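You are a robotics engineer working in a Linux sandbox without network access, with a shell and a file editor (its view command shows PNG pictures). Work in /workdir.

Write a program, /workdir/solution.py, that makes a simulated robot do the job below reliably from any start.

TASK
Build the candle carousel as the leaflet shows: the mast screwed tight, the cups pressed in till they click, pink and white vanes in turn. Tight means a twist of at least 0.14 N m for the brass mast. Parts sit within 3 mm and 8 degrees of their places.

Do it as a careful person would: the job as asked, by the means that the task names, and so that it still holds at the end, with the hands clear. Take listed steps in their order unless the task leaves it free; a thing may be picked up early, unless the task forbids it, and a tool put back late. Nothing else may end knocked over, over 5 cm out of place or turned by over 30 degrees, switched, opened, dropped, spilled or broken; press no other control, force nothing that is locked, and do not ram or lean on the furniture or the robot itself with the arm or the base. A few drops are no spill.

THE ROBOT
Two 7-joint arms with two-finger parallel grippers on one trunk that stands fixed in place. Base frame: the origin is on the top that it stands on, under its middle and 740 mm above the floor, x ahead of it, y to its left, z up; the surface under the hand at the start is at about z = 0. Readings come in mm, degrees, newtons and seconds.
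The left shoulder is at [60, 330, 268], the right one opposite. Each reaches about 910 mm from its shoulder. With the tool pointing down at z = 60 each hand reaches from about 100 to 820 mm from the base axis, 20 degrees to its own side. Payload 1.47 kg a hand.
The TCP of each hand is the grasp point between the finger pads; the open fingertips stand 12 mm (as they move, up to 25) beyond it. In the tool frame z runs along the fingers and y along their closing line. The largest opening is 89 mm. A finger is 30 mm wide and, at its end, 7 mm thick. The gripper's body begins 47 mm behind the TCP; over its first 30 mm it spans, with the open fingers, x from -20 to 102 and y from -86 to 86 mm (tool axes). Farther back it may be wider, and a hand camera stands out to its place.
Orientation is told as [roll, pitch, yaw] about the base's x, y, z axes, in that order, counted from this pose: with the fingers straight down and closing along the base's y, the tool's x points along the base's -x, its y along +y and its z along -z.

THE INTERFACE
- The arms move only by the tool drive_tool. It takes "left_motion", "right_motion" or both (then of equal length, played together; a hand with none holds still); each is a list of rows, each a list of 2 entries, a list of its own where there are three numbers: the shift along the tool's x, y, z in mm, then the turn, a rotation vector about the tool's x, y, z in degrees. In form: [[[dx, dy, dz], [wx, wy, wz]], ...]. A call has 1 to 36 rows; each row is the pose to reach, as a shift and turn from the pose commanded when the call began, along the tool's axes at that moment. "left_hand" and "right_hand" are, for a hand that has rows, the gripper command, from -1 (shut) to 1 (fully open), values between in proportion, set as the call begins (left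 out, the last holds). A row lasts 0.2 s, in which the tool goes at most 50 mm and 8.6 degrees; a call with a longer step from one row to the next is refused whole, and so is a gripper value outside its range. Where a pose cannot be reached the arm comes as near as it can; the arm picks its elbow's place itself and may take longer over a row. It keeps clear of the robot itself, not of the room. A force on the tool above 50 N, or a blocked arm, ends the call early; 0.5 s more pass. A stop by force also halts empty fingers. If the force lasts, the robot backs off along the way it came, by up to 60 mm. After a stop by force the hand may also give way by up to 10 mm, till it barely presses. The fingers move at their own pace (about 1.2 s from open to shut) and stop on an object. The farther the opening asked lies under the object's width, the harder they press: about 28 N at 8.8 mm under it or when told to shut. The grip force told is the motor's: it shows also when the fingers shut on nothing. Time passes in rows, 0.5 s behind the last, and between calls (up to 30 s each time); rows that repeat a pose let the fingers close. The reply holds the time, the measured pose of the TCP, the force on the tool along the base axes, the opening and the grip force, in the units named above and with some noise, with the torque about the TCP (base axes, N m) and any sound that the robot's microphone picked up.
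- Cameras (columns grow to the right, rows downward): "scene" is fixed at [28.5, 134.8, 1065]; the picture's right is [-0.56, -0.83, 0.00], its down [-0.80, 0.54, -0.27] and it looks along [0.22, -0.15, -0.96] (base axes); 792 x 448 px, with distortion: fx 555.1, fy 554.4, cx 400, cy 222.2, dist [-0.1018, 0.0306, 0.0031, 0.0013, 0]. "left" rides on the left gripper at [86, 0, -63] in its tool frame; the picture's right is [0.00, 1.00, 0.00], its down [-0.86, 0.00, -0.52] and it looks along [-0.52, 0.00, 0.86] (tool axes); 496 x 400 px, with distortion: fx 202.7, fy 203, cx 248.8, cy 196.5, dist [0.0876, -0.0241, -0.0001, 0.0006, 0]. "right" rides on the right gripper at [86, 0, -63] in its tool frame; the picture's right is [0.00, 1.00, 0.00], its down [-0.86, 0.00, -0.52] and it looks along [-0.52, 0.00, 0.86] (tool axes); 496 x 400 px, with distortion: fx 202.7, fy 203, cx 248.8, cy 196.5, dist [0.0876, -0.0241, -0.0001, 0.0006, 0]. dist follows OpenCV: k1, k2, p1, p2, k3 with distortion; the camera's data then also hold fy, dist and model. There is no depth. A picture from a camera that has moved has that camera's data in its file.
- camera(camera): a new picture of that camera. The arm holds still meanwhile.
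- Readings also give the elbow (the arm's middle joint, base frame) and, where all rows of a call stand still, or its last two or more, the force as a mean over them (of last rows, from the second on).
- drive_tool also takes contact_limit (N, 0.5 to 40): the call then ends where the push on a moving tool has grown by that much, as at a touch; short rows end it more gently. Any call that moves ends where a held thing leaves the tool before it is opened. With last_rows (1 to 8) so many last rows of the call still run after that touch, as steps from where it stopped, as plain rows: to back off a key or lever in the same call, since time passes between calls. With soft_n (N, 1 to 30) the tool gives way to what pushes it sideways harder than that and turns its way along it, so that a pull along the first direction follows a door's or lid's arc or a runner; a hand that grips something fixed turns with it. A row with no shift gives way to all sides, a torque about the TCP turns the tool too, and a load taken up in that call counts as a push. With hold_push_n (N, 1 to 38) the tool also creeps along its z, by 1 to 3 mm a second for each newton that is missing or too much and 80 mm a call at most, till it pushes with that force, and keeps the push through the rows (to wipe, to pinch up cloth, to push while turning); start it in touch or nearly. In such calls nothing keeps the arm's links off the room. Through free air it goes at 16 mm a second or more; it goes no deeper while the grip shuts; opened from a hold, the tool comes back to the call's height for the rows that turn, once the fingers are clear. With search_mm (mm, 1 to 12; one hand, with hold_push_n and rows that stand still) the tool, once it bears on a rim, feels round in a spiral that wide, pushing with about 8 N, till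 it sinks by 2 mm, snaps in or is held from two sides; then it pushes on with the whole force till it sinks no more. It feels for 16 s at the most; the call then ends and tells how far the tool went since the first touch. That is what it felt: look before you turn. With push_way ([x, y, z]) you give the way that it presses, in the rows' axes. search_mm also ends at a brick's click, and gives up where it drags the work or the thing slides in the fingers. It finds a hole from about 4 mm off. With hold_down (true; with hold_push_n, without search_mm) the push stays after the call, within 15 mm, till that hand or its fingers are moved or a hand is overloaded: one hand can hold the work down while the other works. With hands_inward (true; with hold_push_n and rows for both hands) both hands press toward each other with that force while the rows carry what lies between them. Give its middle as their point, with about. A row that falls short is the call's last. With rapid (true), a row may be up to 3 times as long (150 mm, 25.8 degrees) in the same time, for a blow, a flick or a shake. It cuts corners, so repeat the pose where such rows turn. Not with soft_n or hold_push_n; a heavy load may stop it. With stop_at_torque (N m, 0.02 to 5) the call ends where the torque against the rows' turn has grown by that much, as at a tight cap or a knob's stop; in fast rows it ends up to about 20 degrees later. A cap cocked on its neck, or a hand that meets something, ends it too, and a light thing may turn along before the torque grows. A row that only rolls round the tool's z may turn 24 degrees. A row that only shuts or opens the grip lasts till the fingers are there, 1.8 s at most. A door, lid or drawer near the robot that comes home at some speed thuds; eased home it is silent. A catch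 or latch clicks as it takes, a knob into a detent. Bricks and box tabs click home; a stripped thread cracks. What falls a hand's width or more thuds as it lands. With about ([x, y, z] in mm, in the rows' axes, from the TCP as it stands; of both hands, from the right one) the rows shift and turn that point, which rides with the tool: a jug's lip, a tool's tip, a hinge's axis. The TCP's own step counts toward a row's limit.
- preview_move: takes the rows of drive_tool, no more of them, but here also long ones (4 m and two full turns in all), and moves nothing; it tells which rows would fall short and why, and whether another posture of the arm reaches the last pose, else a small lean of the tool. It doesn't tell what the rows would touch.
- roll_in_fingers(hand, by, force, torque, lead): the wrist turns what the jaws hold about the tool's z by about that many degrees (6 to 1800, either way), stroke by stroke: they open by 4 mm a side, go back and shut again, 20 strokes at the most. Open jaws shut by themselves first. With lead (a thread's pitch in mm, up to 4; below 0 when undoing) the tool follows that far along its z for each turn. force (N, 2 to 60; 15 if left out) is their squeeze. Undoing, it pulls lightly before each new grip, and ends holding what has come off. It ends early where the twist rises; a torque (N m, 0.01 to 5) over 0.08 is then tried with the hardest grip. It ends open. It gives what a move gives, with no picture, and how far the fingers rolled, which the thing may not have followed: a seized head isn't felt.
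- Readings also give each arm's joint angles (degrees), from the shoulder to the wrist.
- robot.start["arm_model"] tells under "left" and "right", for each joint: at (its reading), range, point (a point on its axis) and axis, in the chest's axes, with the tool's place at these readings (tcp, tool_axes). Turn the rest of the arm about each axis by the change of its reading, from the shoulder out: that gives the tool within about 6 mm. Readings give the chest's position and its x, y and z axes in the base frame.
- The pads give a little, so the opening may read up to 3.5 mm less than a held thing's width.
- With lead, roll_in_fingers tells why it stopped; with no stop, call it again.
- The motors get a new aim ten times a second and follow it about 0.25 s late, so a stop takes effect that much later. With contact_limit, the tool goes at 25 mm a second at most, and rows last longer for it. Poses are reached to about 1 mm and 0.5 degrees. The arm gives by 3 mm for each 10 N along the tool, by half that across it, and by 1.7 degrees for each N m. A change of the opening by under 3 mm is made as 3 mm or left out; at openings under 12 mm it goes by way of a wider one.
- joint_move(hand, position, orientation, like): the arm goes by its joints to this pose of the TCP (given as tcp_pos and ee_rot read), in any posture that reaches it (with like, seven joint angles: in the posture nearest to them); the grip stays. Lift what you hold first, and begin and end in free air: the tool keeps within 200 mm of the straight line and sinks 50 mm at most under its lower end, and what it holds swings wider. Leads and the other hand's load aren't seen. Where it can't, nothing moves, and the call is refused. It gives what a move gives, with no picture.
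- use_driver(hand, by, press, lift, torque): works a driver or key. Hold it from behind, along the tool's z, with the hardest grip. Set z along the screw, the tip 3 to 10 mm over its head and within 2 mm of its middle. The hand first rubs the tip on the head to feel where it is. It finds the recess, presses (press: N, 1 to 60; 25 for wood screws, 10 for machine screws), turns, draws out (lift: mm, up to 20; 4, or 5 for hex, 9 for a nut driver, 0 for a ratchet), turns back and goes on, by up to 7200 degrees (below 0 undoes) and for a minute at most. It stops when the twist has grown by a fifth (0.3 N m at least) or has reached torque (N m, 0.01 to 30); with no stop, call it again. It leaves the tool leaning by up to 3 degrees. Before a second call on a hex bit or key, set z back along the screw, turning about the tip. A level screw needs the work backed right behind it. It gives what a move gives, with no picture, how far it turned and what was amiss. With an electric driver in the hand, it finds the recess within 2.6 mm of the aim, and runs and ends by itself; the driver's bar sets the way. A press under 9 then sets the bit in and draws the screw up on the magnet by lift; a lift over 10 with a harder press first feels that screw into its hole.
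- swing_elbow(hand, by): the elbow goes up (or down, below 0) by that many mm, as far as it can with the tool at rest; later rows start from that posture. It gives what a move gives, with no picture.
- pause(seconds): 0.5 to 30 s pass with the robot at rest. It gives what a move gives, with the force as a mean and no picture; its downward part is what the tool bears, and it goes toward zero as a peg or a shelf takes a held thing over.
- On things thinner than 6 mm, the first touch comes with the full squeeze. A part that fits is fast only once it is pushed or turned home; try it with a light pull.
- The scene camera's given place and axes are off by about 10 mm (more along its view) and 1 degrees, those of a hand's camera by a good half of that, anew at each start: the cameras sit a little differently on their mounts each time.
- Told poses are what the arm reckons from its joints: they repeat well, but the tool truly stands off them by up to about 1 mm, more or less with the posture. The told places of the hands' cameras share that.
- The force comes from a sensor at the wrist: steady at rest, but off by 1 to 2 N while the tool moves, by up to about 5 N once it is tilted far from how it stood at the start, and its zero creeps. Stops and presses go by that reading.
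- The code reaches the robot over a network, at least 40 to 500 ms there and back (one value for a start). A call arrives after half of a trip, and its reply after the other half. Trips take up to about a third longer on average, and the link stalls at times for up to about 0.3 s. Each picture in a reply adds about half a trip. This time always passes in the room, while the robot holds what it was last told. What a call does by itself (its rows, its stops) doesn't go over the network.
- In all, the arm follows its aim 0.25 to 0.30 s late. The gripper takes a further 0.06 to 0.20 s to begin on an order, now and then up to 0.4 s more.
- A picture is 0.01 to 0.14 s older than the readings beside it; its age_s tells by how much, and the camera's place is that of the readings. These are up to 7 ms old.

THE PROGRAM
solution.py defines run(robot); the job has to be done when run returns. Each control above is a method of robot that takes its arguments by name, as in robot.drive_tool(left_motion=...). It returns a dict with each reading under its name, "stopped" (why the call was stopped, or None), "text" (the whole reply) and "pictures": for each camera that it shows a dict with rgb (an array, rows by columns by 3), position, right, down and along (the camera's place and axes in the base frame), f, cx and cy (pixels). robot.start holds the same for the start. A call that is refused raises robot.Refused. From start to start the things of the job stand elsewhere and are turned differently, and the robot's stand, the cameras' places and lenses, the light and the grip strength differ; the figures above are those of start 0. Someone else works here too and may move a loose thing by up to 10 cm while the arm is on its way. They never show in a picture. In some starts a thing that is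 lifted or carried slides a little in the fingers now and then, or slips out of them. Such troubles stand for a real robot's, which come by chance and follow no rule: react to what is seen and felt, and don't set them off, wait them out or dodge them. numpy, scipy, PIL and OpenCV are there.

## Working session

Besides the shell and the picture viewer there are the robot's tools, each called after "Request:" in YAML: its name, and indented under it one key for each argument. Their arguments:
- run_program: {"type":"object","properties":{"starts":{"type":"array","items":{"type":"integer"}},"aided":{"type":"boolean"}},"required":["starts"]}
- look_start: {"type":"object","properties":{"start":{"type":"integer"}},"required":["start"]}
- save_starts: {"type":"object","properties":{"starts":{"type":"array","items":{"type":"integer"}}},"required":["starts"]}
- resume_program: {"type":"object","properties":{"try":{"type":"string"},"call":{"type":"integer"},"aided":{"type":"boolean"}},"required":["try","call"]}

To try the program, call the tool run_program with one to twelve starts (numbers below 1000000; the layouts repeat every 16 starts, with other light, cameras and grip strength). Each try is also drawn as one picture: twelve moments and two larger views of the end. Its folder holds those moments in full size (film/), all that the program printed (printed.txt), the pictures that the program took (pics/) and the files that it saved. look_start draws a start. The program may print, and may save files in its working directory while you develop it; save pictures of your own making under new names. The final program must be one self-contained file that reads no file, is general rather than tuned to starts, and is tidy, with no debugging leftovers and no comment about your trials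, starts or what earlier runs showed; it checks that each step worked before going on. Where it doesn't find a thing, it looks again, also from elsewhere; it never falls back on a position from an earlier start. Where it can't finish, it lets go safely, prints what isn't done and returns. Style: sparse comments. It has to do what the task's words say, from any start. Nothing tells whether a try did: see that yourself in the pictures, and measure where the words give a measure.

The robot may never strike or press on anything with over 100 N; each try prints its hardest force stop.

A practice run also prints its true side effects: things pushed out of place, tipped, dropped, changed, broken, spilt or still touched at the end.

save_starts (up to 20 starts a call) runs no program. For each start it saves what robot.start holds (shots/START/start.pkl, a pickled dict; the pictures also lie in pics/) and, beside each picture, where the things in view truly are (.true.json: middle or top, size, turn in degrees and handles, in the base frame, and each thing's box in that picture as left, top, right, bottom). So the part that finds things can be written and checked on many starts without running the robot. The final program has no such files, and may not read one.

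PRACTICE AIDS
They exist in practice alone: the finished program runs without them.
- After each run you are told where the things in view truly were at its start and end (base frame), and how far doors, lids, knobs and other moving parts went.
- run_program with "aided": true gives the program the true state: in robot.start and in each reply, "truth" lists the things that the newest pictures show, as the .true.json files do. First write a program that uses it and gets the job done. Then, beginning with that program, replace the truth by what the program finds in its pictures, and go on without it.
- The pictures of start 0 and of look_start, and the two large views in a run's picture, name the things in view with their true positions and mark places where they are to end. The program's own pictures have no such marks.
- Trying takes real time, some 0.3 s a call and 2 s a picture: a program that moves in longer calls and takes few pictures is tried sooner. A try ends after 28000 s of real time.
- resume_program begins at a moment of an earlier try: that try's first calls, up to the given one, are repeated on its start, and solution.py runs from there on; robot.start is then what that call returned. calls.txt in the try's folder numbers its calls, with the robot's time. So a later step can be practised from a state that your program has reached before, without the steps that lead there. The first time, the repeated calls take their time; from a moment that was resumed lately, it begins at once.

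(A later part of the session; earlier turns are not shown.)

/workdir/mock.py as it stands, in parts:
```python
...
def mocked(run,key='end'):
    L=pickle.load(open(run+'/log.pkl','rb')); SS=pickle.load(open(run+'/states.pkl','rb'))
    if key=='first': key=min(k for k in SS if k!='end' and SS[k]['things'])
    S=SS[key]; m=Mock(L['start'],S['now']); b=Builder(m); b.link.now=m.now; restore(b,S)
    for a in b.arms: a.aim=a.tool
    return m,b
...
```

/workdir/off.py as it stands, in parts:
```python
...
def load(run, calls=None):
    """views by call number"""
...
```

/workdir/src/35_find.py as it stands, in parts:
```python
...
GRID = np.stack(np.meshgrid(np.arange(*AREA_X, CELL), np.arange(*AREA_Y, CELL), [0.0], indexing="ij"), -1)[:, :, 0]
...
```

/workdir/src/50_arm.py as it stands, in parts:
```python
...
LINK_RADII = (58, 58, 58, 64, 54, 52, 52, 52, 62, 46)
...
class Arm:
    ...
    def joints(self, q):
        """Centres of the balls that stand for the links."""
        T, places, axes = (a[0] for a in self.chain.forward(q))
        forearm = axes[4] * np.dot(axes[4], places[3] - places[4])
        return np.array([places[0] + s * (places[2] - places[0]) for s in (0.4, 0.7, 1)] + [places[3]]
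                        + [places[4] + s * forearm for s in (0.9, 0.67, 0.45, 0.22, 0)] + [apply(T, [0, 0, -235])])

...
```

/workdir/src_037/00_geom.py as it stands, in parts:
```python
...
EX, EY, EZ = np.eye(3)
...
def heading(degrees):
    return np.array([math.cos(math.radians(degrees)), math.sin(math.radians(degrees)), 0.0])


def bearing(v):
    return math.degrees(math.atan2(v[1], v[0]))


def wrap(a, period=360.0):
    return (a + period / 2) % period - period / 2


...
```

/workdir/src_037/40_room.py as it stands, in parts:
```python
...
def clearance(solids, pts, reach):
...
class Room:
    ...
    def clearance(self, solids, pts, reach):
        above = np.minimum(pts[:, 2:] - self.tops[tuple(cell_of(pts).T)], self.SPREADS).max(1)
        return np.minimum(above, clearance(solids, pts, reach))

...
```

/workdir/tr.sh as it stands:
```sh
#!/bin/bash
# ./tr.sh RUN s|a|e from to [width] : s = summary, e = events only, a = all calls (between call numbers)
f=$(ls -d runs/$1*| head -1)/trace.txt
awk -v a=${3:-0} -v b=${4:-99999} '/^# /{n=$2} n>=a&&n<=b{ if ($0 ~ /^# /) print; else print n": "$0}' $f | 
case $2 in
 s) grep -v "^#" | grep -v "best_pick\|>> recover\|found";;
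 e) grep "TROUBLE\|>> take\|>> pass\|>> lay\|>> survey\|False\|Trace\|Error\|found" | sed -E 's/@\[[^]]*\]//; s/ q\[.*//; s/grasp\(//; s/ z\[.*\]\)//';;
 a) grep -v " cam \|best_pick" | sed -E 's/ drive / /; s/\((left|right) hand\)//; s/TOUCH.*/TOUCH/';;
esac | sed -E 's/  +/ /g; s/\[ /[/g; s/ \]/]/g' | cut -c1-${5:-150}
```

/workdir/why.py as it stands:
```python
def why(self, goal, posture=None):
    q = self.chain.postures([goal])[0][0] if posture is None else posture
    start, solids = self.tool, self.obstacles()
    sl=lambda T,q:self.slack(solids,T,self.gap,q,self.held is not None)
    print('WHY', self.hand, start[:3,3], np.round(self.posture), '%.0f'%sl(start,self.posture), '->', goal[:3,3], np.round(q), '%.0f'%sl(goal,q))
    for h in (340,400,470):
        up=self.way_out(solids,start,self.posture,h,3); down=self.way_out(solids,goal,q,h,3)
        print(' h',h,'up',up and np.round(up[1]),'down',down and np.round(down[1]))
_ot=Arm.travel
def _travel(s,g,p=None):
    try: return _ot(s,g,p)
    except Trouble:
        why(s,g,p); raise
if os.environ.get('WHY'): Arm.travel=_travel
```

View /workdir/v/a.png

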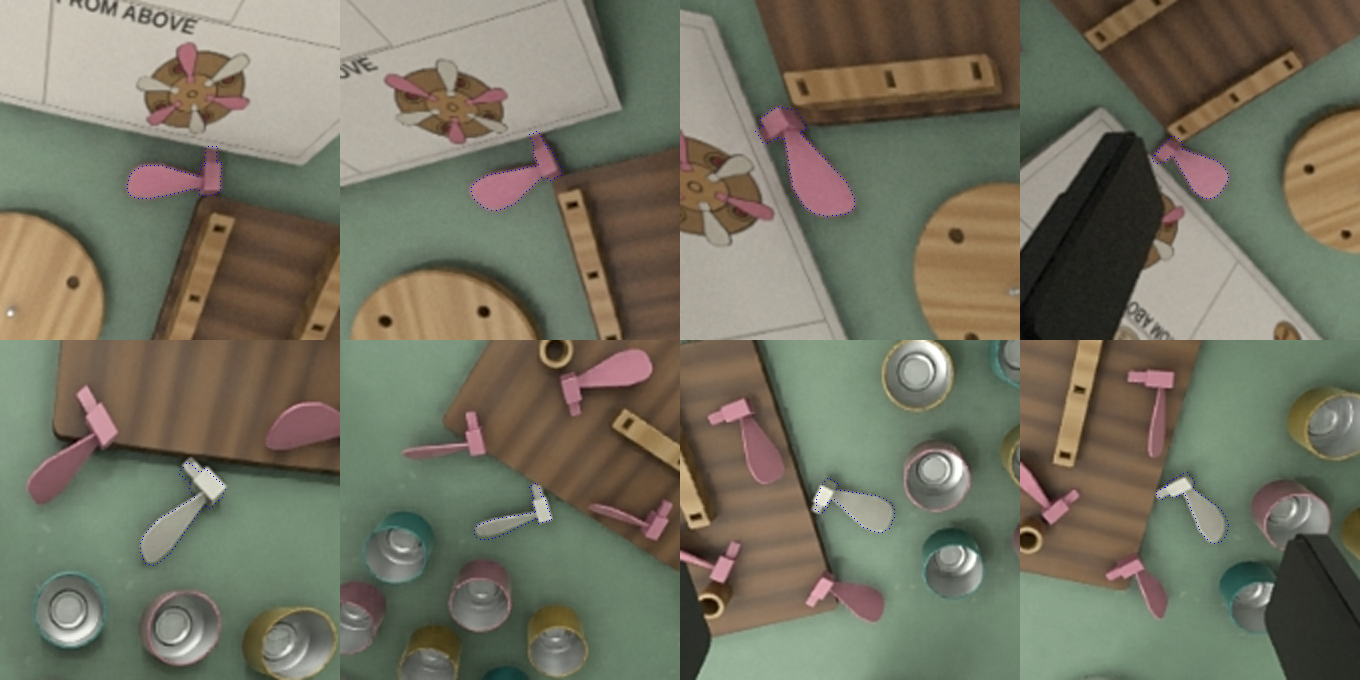

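```bash
cd /workdir && cat > t56.py <<'E'
exec(open('mock.py').read().split("if __name__")[0])
np.set_printoptions(precision=0)
L=pickle.load(open('runs/039_start5/log.pkl','rb'))['log']
SS=pickle.load(open('runs/039_start5/states.pkl','rb')); key=max(k for k in SS if k!='end' and k<590)
m,b=mocked('runs/039_start5',key); arm=b.arms[0]
for n in (585,589,590):
    r=L[n-1][2]; q=np.array(r['left_joint angles']); J=arm.joints(q)
    print(n,q,r['left_elbow'],[(s.kind,(clearance([s],J,88)-LINK_RADII).round()) for s in b.room.things if (clearance([s],J,88)-LINK_RADII).min()<20],arm.room.clearance([],J,88)-LINK_RADII)
print(J)
print([u for u in L[590+1][2].get('truth',[])][:0])
for r in sorted(glob.glob('runs/0[23]*_start*')):
    try: S=pickle.load(open(r+'/states.pkl','rb'))['end']
    except Exception: continue
    if S['mat'].any():
        T=[k for k in S['things'] if k[0]=='candle tray']; n=heading(wrap(bearing(T[0][1][:3,0]),90)) if T else EX
        print(r[5:],round(float((GRID[S['mat']]@n).max())),round(bearing(n)),end=' | ')
E
python t56.py | cut -c1-1500; ./tr.sh 039_start5 s 570 592 200 | grep take;  ./tr.sh 039_start2 e | grep -B3 -A1 "no place to meet" | cut -c1-120 | head -8
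```

```text
585 [ 24.  16.  27. 126.  20.  32. -70.] [165.0, 255.9, 537.1] [] [30. 30. 30. 24. 34. 36. 36. 36. 26. 42.]
589 [ 26.  21.  26. 126.  17.  28. -69.] [181.8, 244.1, 526.3] [] [30. 30. 30. 24. 34. 36. 36. 36. 26. 42.]
590 [ 28.  24.  26. 124.  16.  24. -68.] [193.1, 234.1, 515.9] [('hub', array([30., 30., 30., 24., 34., 36., 36., 36., 12., 27.])), ('pink vane', array([30., 30., 30., 24., 34., 36., 36., 36., -5., 42.]))] [30. 30. 30. 24. 34. 36. 36. 36. 26. 42.]
[[102. 308. 375.]
 [134. 291. 455.]
 [166. 274. 535.]
 [193. 234. 516.]
 [247. 170. 531.]
 [265. 129. 466.]
 [283.  89. 405.]
 [301.  47. 341.]
 [319.   7. 279.]
 [379. -41. 276.]]
[]
020_start0 709 -2 | 021_start0 707 -2 | 023_start0 707 -2 | 024_start0 704 -2 | 025_start0 709 -2 | 026_start0 709 -2 | 027_start0 704 -2 | 028_start0 709 -2 | 029_start1 699 0 | 029_start2 736 0 | 029_start3 752 -2 | 029_start4 728 0 | 029_start5 747 -1 | 029_start6 741 1 | 029_start7 748 0 | 029_start8 741 1 | 030_start0 709 -2 | 031_start0 709 -2 | 032_start10 753 2 | 032_start11 758 3 | 032_start12 748 0 | 032_start13 738 -8 | 032_start14 702 2 | 032_start15 750 3 | 032_start9 751 -2 | 033_start0 708 -2 | 033_start1 699 0 | 034_start0 708 -2 | 035_start0 708 -2 | 036_start0 708 -2 | 037_start2 751 3 | 037_start4 743 0 | 037_start6 741 1 | 037_start7 773 6 | 038_start2 751 3 | 039_start0 708 -2 | 039_start1 700 0 | 039_start2 759 3 | 039_start3 758 -2 | 039_start5 743 -1 | 039_start6 751 1 | 
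581: >> take white vane@[312.7 -102.1 14.2] t109 y165 q0.85 choice(11.9 left grasp(w12 z[0. -1. 0.] y[1. 0. 0.]) tilt19 q[52 23 2 124 36 28 -81]) 
590: !! TROUBLE in take the left arm was stopped: stopped in row 8 (left hand): the arm was blocked (forearm on something outside); the commanded pose is now the measured one
827: >> pass_over right w12
963: >> take pink vane t72 y-124 q0.83 choice(13.7 right w12 tilt1
979: >> pass_over right w12
979: !! TROUBLE in pass_over the hands find no place to meet
979: >> pass_over right w12
979: !! TROUBLE in pass_over the hands find no place to meet
979: >> pass_over right w12
979: !! TROUBLE in pass_over the hands find no place to meet
```

```bash
cd /workdir && wc src/*.py && cat src/00_geom.py src/10_kin.py src/20_shapes.py
```

```text
  125   382  3039 src/00_geom.py
   94   644  4732 src/10_kin.py
  178  1123  8599 src/20_shapes.py
  296  1846 14826 src/30_vision.py
  188  1294 10039 src/35_find.py
   81   469  4050 src/40_room.py
  361  2025 17618 src/50_arm.py
  185  1401 10496 src/60_plan.py
  539  2969 26059 src/70_build.py
 2047 12153 99458 total
"""Builds the candle carousel with two arms, guided by the hand cameras."""
import collections
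import contextlib
import copy
import functools
import itertools
import math

import cv2
import numpy as np
from numpy.linalg import inv
from scipy import ndimage
from scipy.spatial import ConvexHull
from scipy.spatial.transform import Rotation

HANDS = ("left", "right")
DOWN = np.diag([-1.0, 1.0, -1.0])
EX, EY, EZ = np.eye(3)


# ---------------------------------------------------------------- geometry

def unit(v):
    v = np.asarray(v, float)
    return v / (np.linalg.norm(v, axis=-1, keepdims=True) + 1e-12)


def norm(v):
    return float(np.linalg.norm(v))


def rot(axis, degrees):
    return cv2.Rodrigues(unit(axis) * math.radians(degrees))[0]


def rotvec(R):
    return Rotation.from_matrix(R).as_rotvec(degrees=True)


def pose(p=(0, 0, 0), R=None):
    T = np.eye(4)
    T[:3, 3] = p
    if R is not None:
        T[:3, :3] = R
    return T


def apply(T, pts):
    return np.asarray(pts, float) @ T[:3, :3].T + T[:3, 3]


def nudge(x):
    """Pose from a shift (mm) and a rotation vector (degrees)."""
    return pose(x[:3], cv2.Rodrigues(np.radians(np.asarray(x[3:6], float)))[0])


def shifted(T, d):
    return pose(T[:3, 3] + np.asarray(d, float), T[:3, :3])


def backed(T, distance):
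    return shifted(T, -distance * T[:3, 2])


def raised(T, height):
    return shifted(T, EZ * max(height - T[2, 3], 0))


def levelled(T):
    return pose(T[:3, 3], rot(EZ, bearing(T[:3, 0])))


def apart(A, B):
    return norm(A[:3, 3] - B[:3, 3]), norm(rotvec(A[:3, :3].T @ B[:3, :3]))


def blend(A, B, s):
    w = np.radians(rotvec(A[:3, :3].T @ B[:3, :3]))
    return pose(A[:3, 3] + s * (B[:3, 3] - A[:3, 3]), A[:3, :3] @ cv2.Rodrigues(w * s)[0])


def line(A, B, step, turn):
    distance, angle = apart(A, B)
    count = int(max(distance / step, angle / turn)) + 1
    return [blend(A, B, k / count) for k in range(1, count + 1)]


def frame(z, y):
    z = unit(z)
    y = unit(np.asarray(y, float) - np.dot(y, z) * z)
    return np.column_stack([np.cross(y, z), y, z])


def turn_onto(a, b):
    axis = np.cross(unit(a), unit(b))
    angle = math.degrees(math.atan2(norm(axis), np.dot(unit(a), unit(b))))
    if norm(axis) < 1e-9:
        axis = np.cross(a, EX if abs(unit(a)[0]) < 0.9 else EY)
    return rot(axis, angle)


def angle_between(a, b):
    return math.degrees(math.acos(np.clip(np.dot(unit(a), unit(b)), -1, 1)))


def heading(degrees):
    return np.array([math.cos(math.radians(degrees)), math.sin(math.radians(degrees)), 0.0])


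def bearing(v):
    return math.degrees(math.atan2(v[1], v[0]))


def wrap(a, period=360.0):
    return (a + period / 2) % period - period / 2


def tool_down(yaw, pitch=0.0):
    """Tool axes; a pitch above 0 swings the camera's view toward straight down."""
    return rot(EZ, yaw) @ rot(EY, pitch) @ DOWN


def tcp_of(reading, hand):
    R = Rotation.from_euler("xyz", reading[hand + "_ee_rot"], degrees=True).as_matrix()
    return pose(reading[hand + "_tcp_pos"], R @ DOWN)


# ---------------------------------------------------------------- arm kinematics

class Chain:
    """Kinematics of one arm; every method works on a batch of postures."""

    def __init__(self, start, hand):
        model = start["arm_model"][hand]
        chest = pose(start["chest position"], np.array(start["chest axes"]).T)
        self.zero = np.array(model["at"], float)
        self.low, self.high = np.array(model["range"], float).T
        self.points = apply(chest, model["point"])
        self.axes = unit(np.array(model["axis"]) @ chest[:3, :3].T)
        self.tool = tcp_of(start, hand)
        self.shoulder = self.points[0]
        self.skew = np.array([np.cross(np.eye(3), a) for a in self.axes])

    def forward(self, q):
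        """Tool poses, and the joints' places and axes."""
        turn = np.radians(np.atleast_2d(q) - self.zero)
        n = len(turn)
        R, t = np.tile(np.eye(3), (n, 1, 1)), np.zeros((n, 3))
        places, axes = np.empty((n, 7, 3)), np.empty((n, 7, 3))
        for i, (K, p) in enumerate(zip(self.skew, self.points)):
            places[:, i], axes[:, i] = R @ p + t, R @ self.axes[i]
            a = turn[:, i, None, None]
            R = R @ (np.eye(3) + np.sin(a) * K + (1 - np.cos(a)) * (K @ K))
            t = places[:, i] - R @ p
        T = np.tile(np.eye(4), (n, 1, 1))
        T[:, :3, :3], T[:, :3, 3] = R @ self.tool[:3, :3], R @ self.tool[:3, 3] + t
        return T, places, axes

    def margin(self, q):
        return np.minimum(q - self.low, self.high - q).min(-1)

    def refine(self, goals, q, steps=40, relax=False):
        """Damped least squares; with relax the spare joint eases toward an upright elbow, off the limits."""
        q = np.array(q, float)
        upright = np.array([0, 0, 1.0, 0, 0.1, 0, 0])
        for step in range(steps + 1):
            T, places, axes = self.forward(q)
            spin = Rotation.from_matrix(goals[:, :3, :3] @ T[:, :3, :3].transpose(0, 2, 1))
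            error = np.hstack([(goals[:, :3, 3] - T[:, :3, 3]) / 300, spin.as_rotvec()])
            if step == steps:
                return q, np.abs(error).max(1) < 0.003
            J = np.concatenate([np.cross(axes, T[:, None, :3, 3] - places) / 300, axes], 2)
            pinv = J @ np.linalg.inv(J.transpose(0, 2, 1) @ J + 1e-3 * np.eye(6))
            move = (pinv @ error[..., None])[..., 0]
            if relax and step < steps - 6:
                edge = np.maximum(self.low + 35 - q, 0) - np.maximum(q - self.high + 35, 0)
                wish = np.radians(1.5 * edge - 0.3 * upright * q)
                move += wish - (pinv @ (J.transpose(0, 2, 1) @ wish[..., None]))[..., 0]
            move *= np.minimum(1, 0.5 / (np.abs(move).max(1, keepdims=True) + 1e-9))
            q = np.clip(q + np.degrees(move), self.low + 1, self.high - 1)

    def seeds(self, goal):
        wrist = goal[:3, 3] - 200 * goal[:3, 2]
        swing = np.clip(bearing(wrist - self.shoulder) * np.sign(self.axes[0][2]), -150, 150)
        plain = goal[2, 2] < -0.9 and norm(wrist - self.shoulder) > 260
        bends = [(0, 70)] if plain else [(0, 70), (80, 60), (-80, 60), (0, -30), (150, 40), (-150, 40)]
        return [[swing, -10, 0, 115, a, b, c] for a, b in bends for c in (-115, 0, 115)]

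    def postures(self, goals):
        """For each goal, the postures that reach it, the easiest first."""
        if not goals:
            return []
        seeds = [self.seeds(g) for g in goals]
        owner = np.repeat(np.arange(len(goals)), [len(s) for s in seeds])
        q, ok = self.refine(np.array(goals)[owner], np.concatenate(seeds), relax=True)
        cost = self.strain(q)
        found = [[] for _ in goals]
        for i in np.argsort(cost):
            if ok[i] and all(np.abs(q[i] - other).max() > 20 for other in found[owner[i]]):
                found[owner[i]].append(q[i])
        return found

    def strain(self, q):
        q = np.atleast_2d(q)
        near = np.maximum(30 - np.minimum(q - self.low, self.high - q), 0) * [1, 1, 1, 0.4, 1, 1, 1]
        straight = np.maximum(50 - q[:, 3], 0) + 0.5 * np.maximum(15 - np.abs(q[:, 5]), 0)
        flipped = np.maximum(np.abs(q[:, 4]) - 105, 0) + 0.5 * np.maximum(-q[:, 5], 0)
        return (near ** 2).sum(1) / 100 + straight ** 2 / 100 + flipped / 8 + (q[:, 2] / 45) ** 2 + (q[:, 4] / 100) ** 2

    def follow(self, q, path):
        """Postures along a list of poses, with the least joint motion; None where the arm cannot stay on it."""
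        out = []
        for T in path:
            nxt, ok = self.refine(T[None], [q], steps=5)
            if not ok[0] or np.abs(nxt[0] - q).max() > 35:
                return None
            q = nxt[0]
            out.append(q)
        return np.array(out)


# ---------------------------------------------------------------- shapes

class Piece:
    """A convex solid of one colour."""

    def __init__(self, vertices, colour=None):
        self.vertices, self.colour = np.asarray(vertices, float), colour
        self.hull = ConvexHull(self.vertices)
        self.planes = np.unique(self.hull.equations.round(4), axis=0)
        self.low, self.high = self.vertices.min(0), self.vertices.max(0)

    def distance(self, pts):
        return (pts @ self.planes[:, :3].T + self.planes[:, 3]).max(1)

    def surface(self, spacing):
        pts = []
        for a, b, c in self.vertices[self.hull.simplices]:
            n = int(max(norm(a - b), norm(b - c), norm(c - a)) / spacing * 1.5) + 1
            u, v = np.nonzero(np.add.outer(np.arange(n + 1), np.arange(n + 1)) <= n)
            pts.append(a + np.outer(u / n, b - a) + np.outer(v / n, c - a))
        pts = np.concatenate([self.vertices] + pts)
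        return pts[np.unique(np.floor(pts / spacing), axis=0, return_index=True)[1]]


class Shape:
    """Convex pieces, and flat dark marks (holes, slots) on faces that look along +z."""

    def __init__(self, pieces, marks=(), period=360, spacing=4.0):
        self.pieces, self.marks, self.period, self.spacing = pieces, marks, period, spacing
        corners = np.concatenate([p.vertices for p in pieces])
        self.low, self.high = corners.min(0), corners.max(0)
        self.centre = (self.low + self.high) / 2
        self.radius = np.linalg.norm(corners - self.centre, axis=1).max()
        self.flat = min(self.high[:2] - self.low[:2]) > 150
        self.colours = sorted({p.colour for p in pieces if p.colour})

    def points(self):
        return np.concatenate([p.surface(self.spacing) for p in self.pieces])

    def probes(self):
        """A few evenly spread points of each colour."""
        found = {}
        for colour in self.colours:
            pts = np.concatenate([p.surface(self.radius / 14) for p in self.pieces if p.colour == colour])
            picked, gaps = [], np.linalg.norm(pts - self.centre, axis=1)
            for _ in range(48 // len(self.colours)):
                picked.append(pts[gaps.argmax()])
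                gaps = np.minimum(gaps, np.linalg.norm(pts - picked[-1], axis=1))
            found[colour] = np.array(picked)
        return found

    def distance(self, pts, reach=20.0):
        out = np.full(len(pts), reach, float)
        for p in self.pieces:
            near = np.flatnonzero(((pts > p.low - reach) & (pts < p.high + reach)).all(1))
            out[near] = np.minimum(out[near], p.distance(pts[near]))
        return out


class Solid:
    """A shape at a pose."""

    def __init__(self, shape, T):
        self.shape, self.T = shape, T

    @property
    def centre(self):
        return apply(self.T, self.shape.centre)

    def distance(self, pts, reach=20.0):
        return self.shape.distance(apply(inv(self.T), pts), reach)


def box(x, y, z, colour=None):
    return Piece(list(itertools.product(x, y, z)), colour)


def ring(r, z, at=(0, 0), sides=24):
    a = np.arange(sides) * 2 * math.pi / sides
    return np.column_stack([at[0] + r * np.cos(a), at[1] + r * np.sin(a), np.full(sides, float(z))])


def turned(profile, colour=None, at=(0, 0), sides=24):
    return Piece(np.concatenate([ring(r, z, at, sides) for r, z in profile]), colour)


@functools.lru_cache(maxsize=None)
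def ball(radius):
    return Shape([turned([(radius * math.cos(a), radius * math.sin(a)) for a in (-1.3, -0.65, 0, 0.65, 1.3)], sides=10)])


def slab(length, width, height, corner, colour):
    outline = [(sx * (length / 2 - corner + corner * math.cos(a)), sy * (width / 2 - corner + corner * math.sin(a)))
               for sx in (-1, 1) for sy in (-1, 1) for a in (0, 0.52, 1.05, 1.57)]
    return Piece([(x, y, z) for x, y in outline for z in (0, height)], colour)


TRAY_TOP, RAIL_TOP, BASE_TOP, HOLE_RADIUS, BOSS_TOP, MAST_TOP = 12.0, 28.0, 22.0, 58.0, 30.0, 160.0
CUP_STEM, CUP_FLOOR, CUP_TOP = 9.0, 12.5, 26.0
HUB_BORE, HUB_FACE, SLOT_RADIUS, PEG_LENGTH = 24.0, 42.0, 30.0, 14.0
BLADE = pose([0, 0, 14.0], rot(EX, 30))
BLADE_EDGE = [(6, 3.8), (44, 16.0), (51, 15.9), (57, 15.2), (62, 12.4), (65.7, 6.0)]


def vane(colour):
    """Origin under the block, the peg toward -z and the blade toward +x."""
    blade = apply(BLADE, [(u, s * v, w) for u, v in BLADE_EDGE for s in (-1, 1) for w in (-1, 1)])
    return Shape([box((-6, 6), (-6, 6), (0, 22), colour), box((-4, 4), (-1.8, 1.8), (-PEG_LENGTH, 0), colour),
                  Piece(blade, colour)], spacing=3)


def pads():
    """The fully open fingers as the hand's own camera sees them."""
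    faces = [(14.1, 44.4, 10.2), (15, 47.8, 12.3), (15, 52.3, 12.3)]
    corners = [(s * u, y, z) for x, y, tip in faces for u, z in ((x, -40), (x, tip - 2), (x - 2, tip)) for s in (-1, 1)]
    return Shape([Piece(np.array(corners) * [1, s, 1], "black") for s in (-1, 1)])


SLOT = np.array([(SLOT_RADIUS + x, y, HUB_FACE) for x, y in ((-4.8, -2.8), (4.8, -2.8), (4.8, 2.8), (-4.8, 2.8))])
SHAPES = {
    "base": Shape([turned([(79.5, 2), (79.5, 20.3), (78, BASE_TOP)], "wood", sides=72), turned([(3, BASE_TOP), (3, 33)], sides=8)],
                  [ring(5.35, BASE_TOP, HOLE_RADIUS * heading(a)) for a in (0, 90, 180, 270)], 90, 12),
    "mast": Shape([turned([(12, 0), (12, BOSS_TOP)], "brass"), turned([(4, BOSS_TOP), (4, 128)], "brass", sides=16),
                   turned([(3.5, 128), (3, MAST_TOP - 4), (0.5, MAST_TOP)], sides=12)], period=0),
    "deck": Shape([turned([(28.7, 0), (28.7, 12)], "green", sides=48)]
                  + [turned([(7.2, 25), (6.1, 29), (3.2, 32.3)], "red", 19.1 * heading(a), 16) for a in (0, 120, 240)],
                  [ring(4.35, 12)], 120),
    "cup": Shape([turned([(4.7, 0), (4.7, 10.5)], "brass", sides=16),
                  turned([(8, 10.5), (14.6, 11.5), (14.6, 12.5)], "brass", sides=32),
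                  turned([(9.7, 12.5), (9.7, CUP_TOP)], "gilt")], [ring(7.95, CUP_TOP)], 0, 3),
    "candle": Shape([turned([(6.5, 0), (6.5, 65), (2, 73)], "red"), turned([(1, 73), (1, 81)], sides=4)], period=0),
    "hub": Shape([turned([(39.8, 25.5), (39.8, HUB_FACE)], "wood", sides=60), turned([(8, 0), (8, 25.5)]),
                  turned([(8, HUB_FACE), (8, 61), (6.5, 65), (3, 67.5)], "wood")],
                 [SLOT @ rot(EZ, a).T for a in range(0, 360, 60)], 60, 5),
    "pink vane": vane("pink"),
    "white vane": vane("white"),
    "candle tray": Shape([slab(255.4, 183, TRAY_TOP, 8, "walnut")], period=180, spacing=20),
    "vane tray": Shape([slab(271.3, 211.4, TRAY_TOP, 8, "walnut"), turned([(14, 12), (14, 30)], "wood", (-85.5, -3.3), 12)]
                       + [box((-13.7, 122), (y - 8.5, y + 8.5), (TRAY_TOP, RAIL_TOP), "wood") for y in (90.3, -16.4)], spacing=20),
    "pads": pads(),
}


def finger_swing(gap):
    return math.asin((gap / 2 - 8.9) / 55)


def finger_tip(gap):
    """How far the fingertips stand beyond the TCP."""
    return 55 * math.cos(finger_swing(gap)) - 30


@functools.lru_cache(maxsize=None)
def fingers(gap):
    inner, tip, swing = gap / 2, finger_tip(gap), finger_swing(gap)
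    bulge = [(35 + r * math.sin(swing + a), -91 + r * math.cos(swing + a)) for r, a in ((61, 0.25), (55, 0.52), (28, 0.9))]
    pieces, links = [], []
    for s in (-1, 1):
        pieces += [box((-15.3, 15.3), (s * inner, s * (inner + 7.7)), (tip - 41, tip)),
                   box((-8.5, 8.5), (s * (inner + 7.7), s * (inner + 14)), (tip - 41, tip - 8))]
        root = [(inner + 1, tip - 41), (inner + 15, tip - 39), (12, -76), (35, -85)]
        links += [Piece([(x, s * y, z) for y, z in root for x in (-15, 15)]),
                  Piece([(x, s * y, z) for y, z in root[1:] + bulge for x in (-7, 7)])]
    return Shape(pieces, spacing=3.5), Shape(links, spacing=9)


def hand_body(camera):
    """Palm, wrist and camera in the tool frame; camera is that camera's pose there."""
    sections = ((22, 50, -46), (31, 52, -80), (38, 47, -145))
    palm = [(a * x * u, b * y * v, z) for x, y, z in sections for u, v in ((1, 0.5), (0.7, 1)) for a in (-1, 1) for b in (-1, 1)]
    eye = apply(camera, list(itertools.product((-15, 15), (-15, 15), (-32, 2))))
    strut = [p + d for p in (apply(camera, [0, 0, -18]), np.array([34.0, 0, -119])) for d in itertools.product((-6, 6), repeat=3)]
    return Shape([Piece(palm), turned([(39, -145), (39, -200)], sides=12), box((-57, -28), (-17, 17), (-116, -78)),
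                  box((-11, 11), (-56, 56), (-173, -150)), Piece(eye), Piece(strut)], spacing=9)
```

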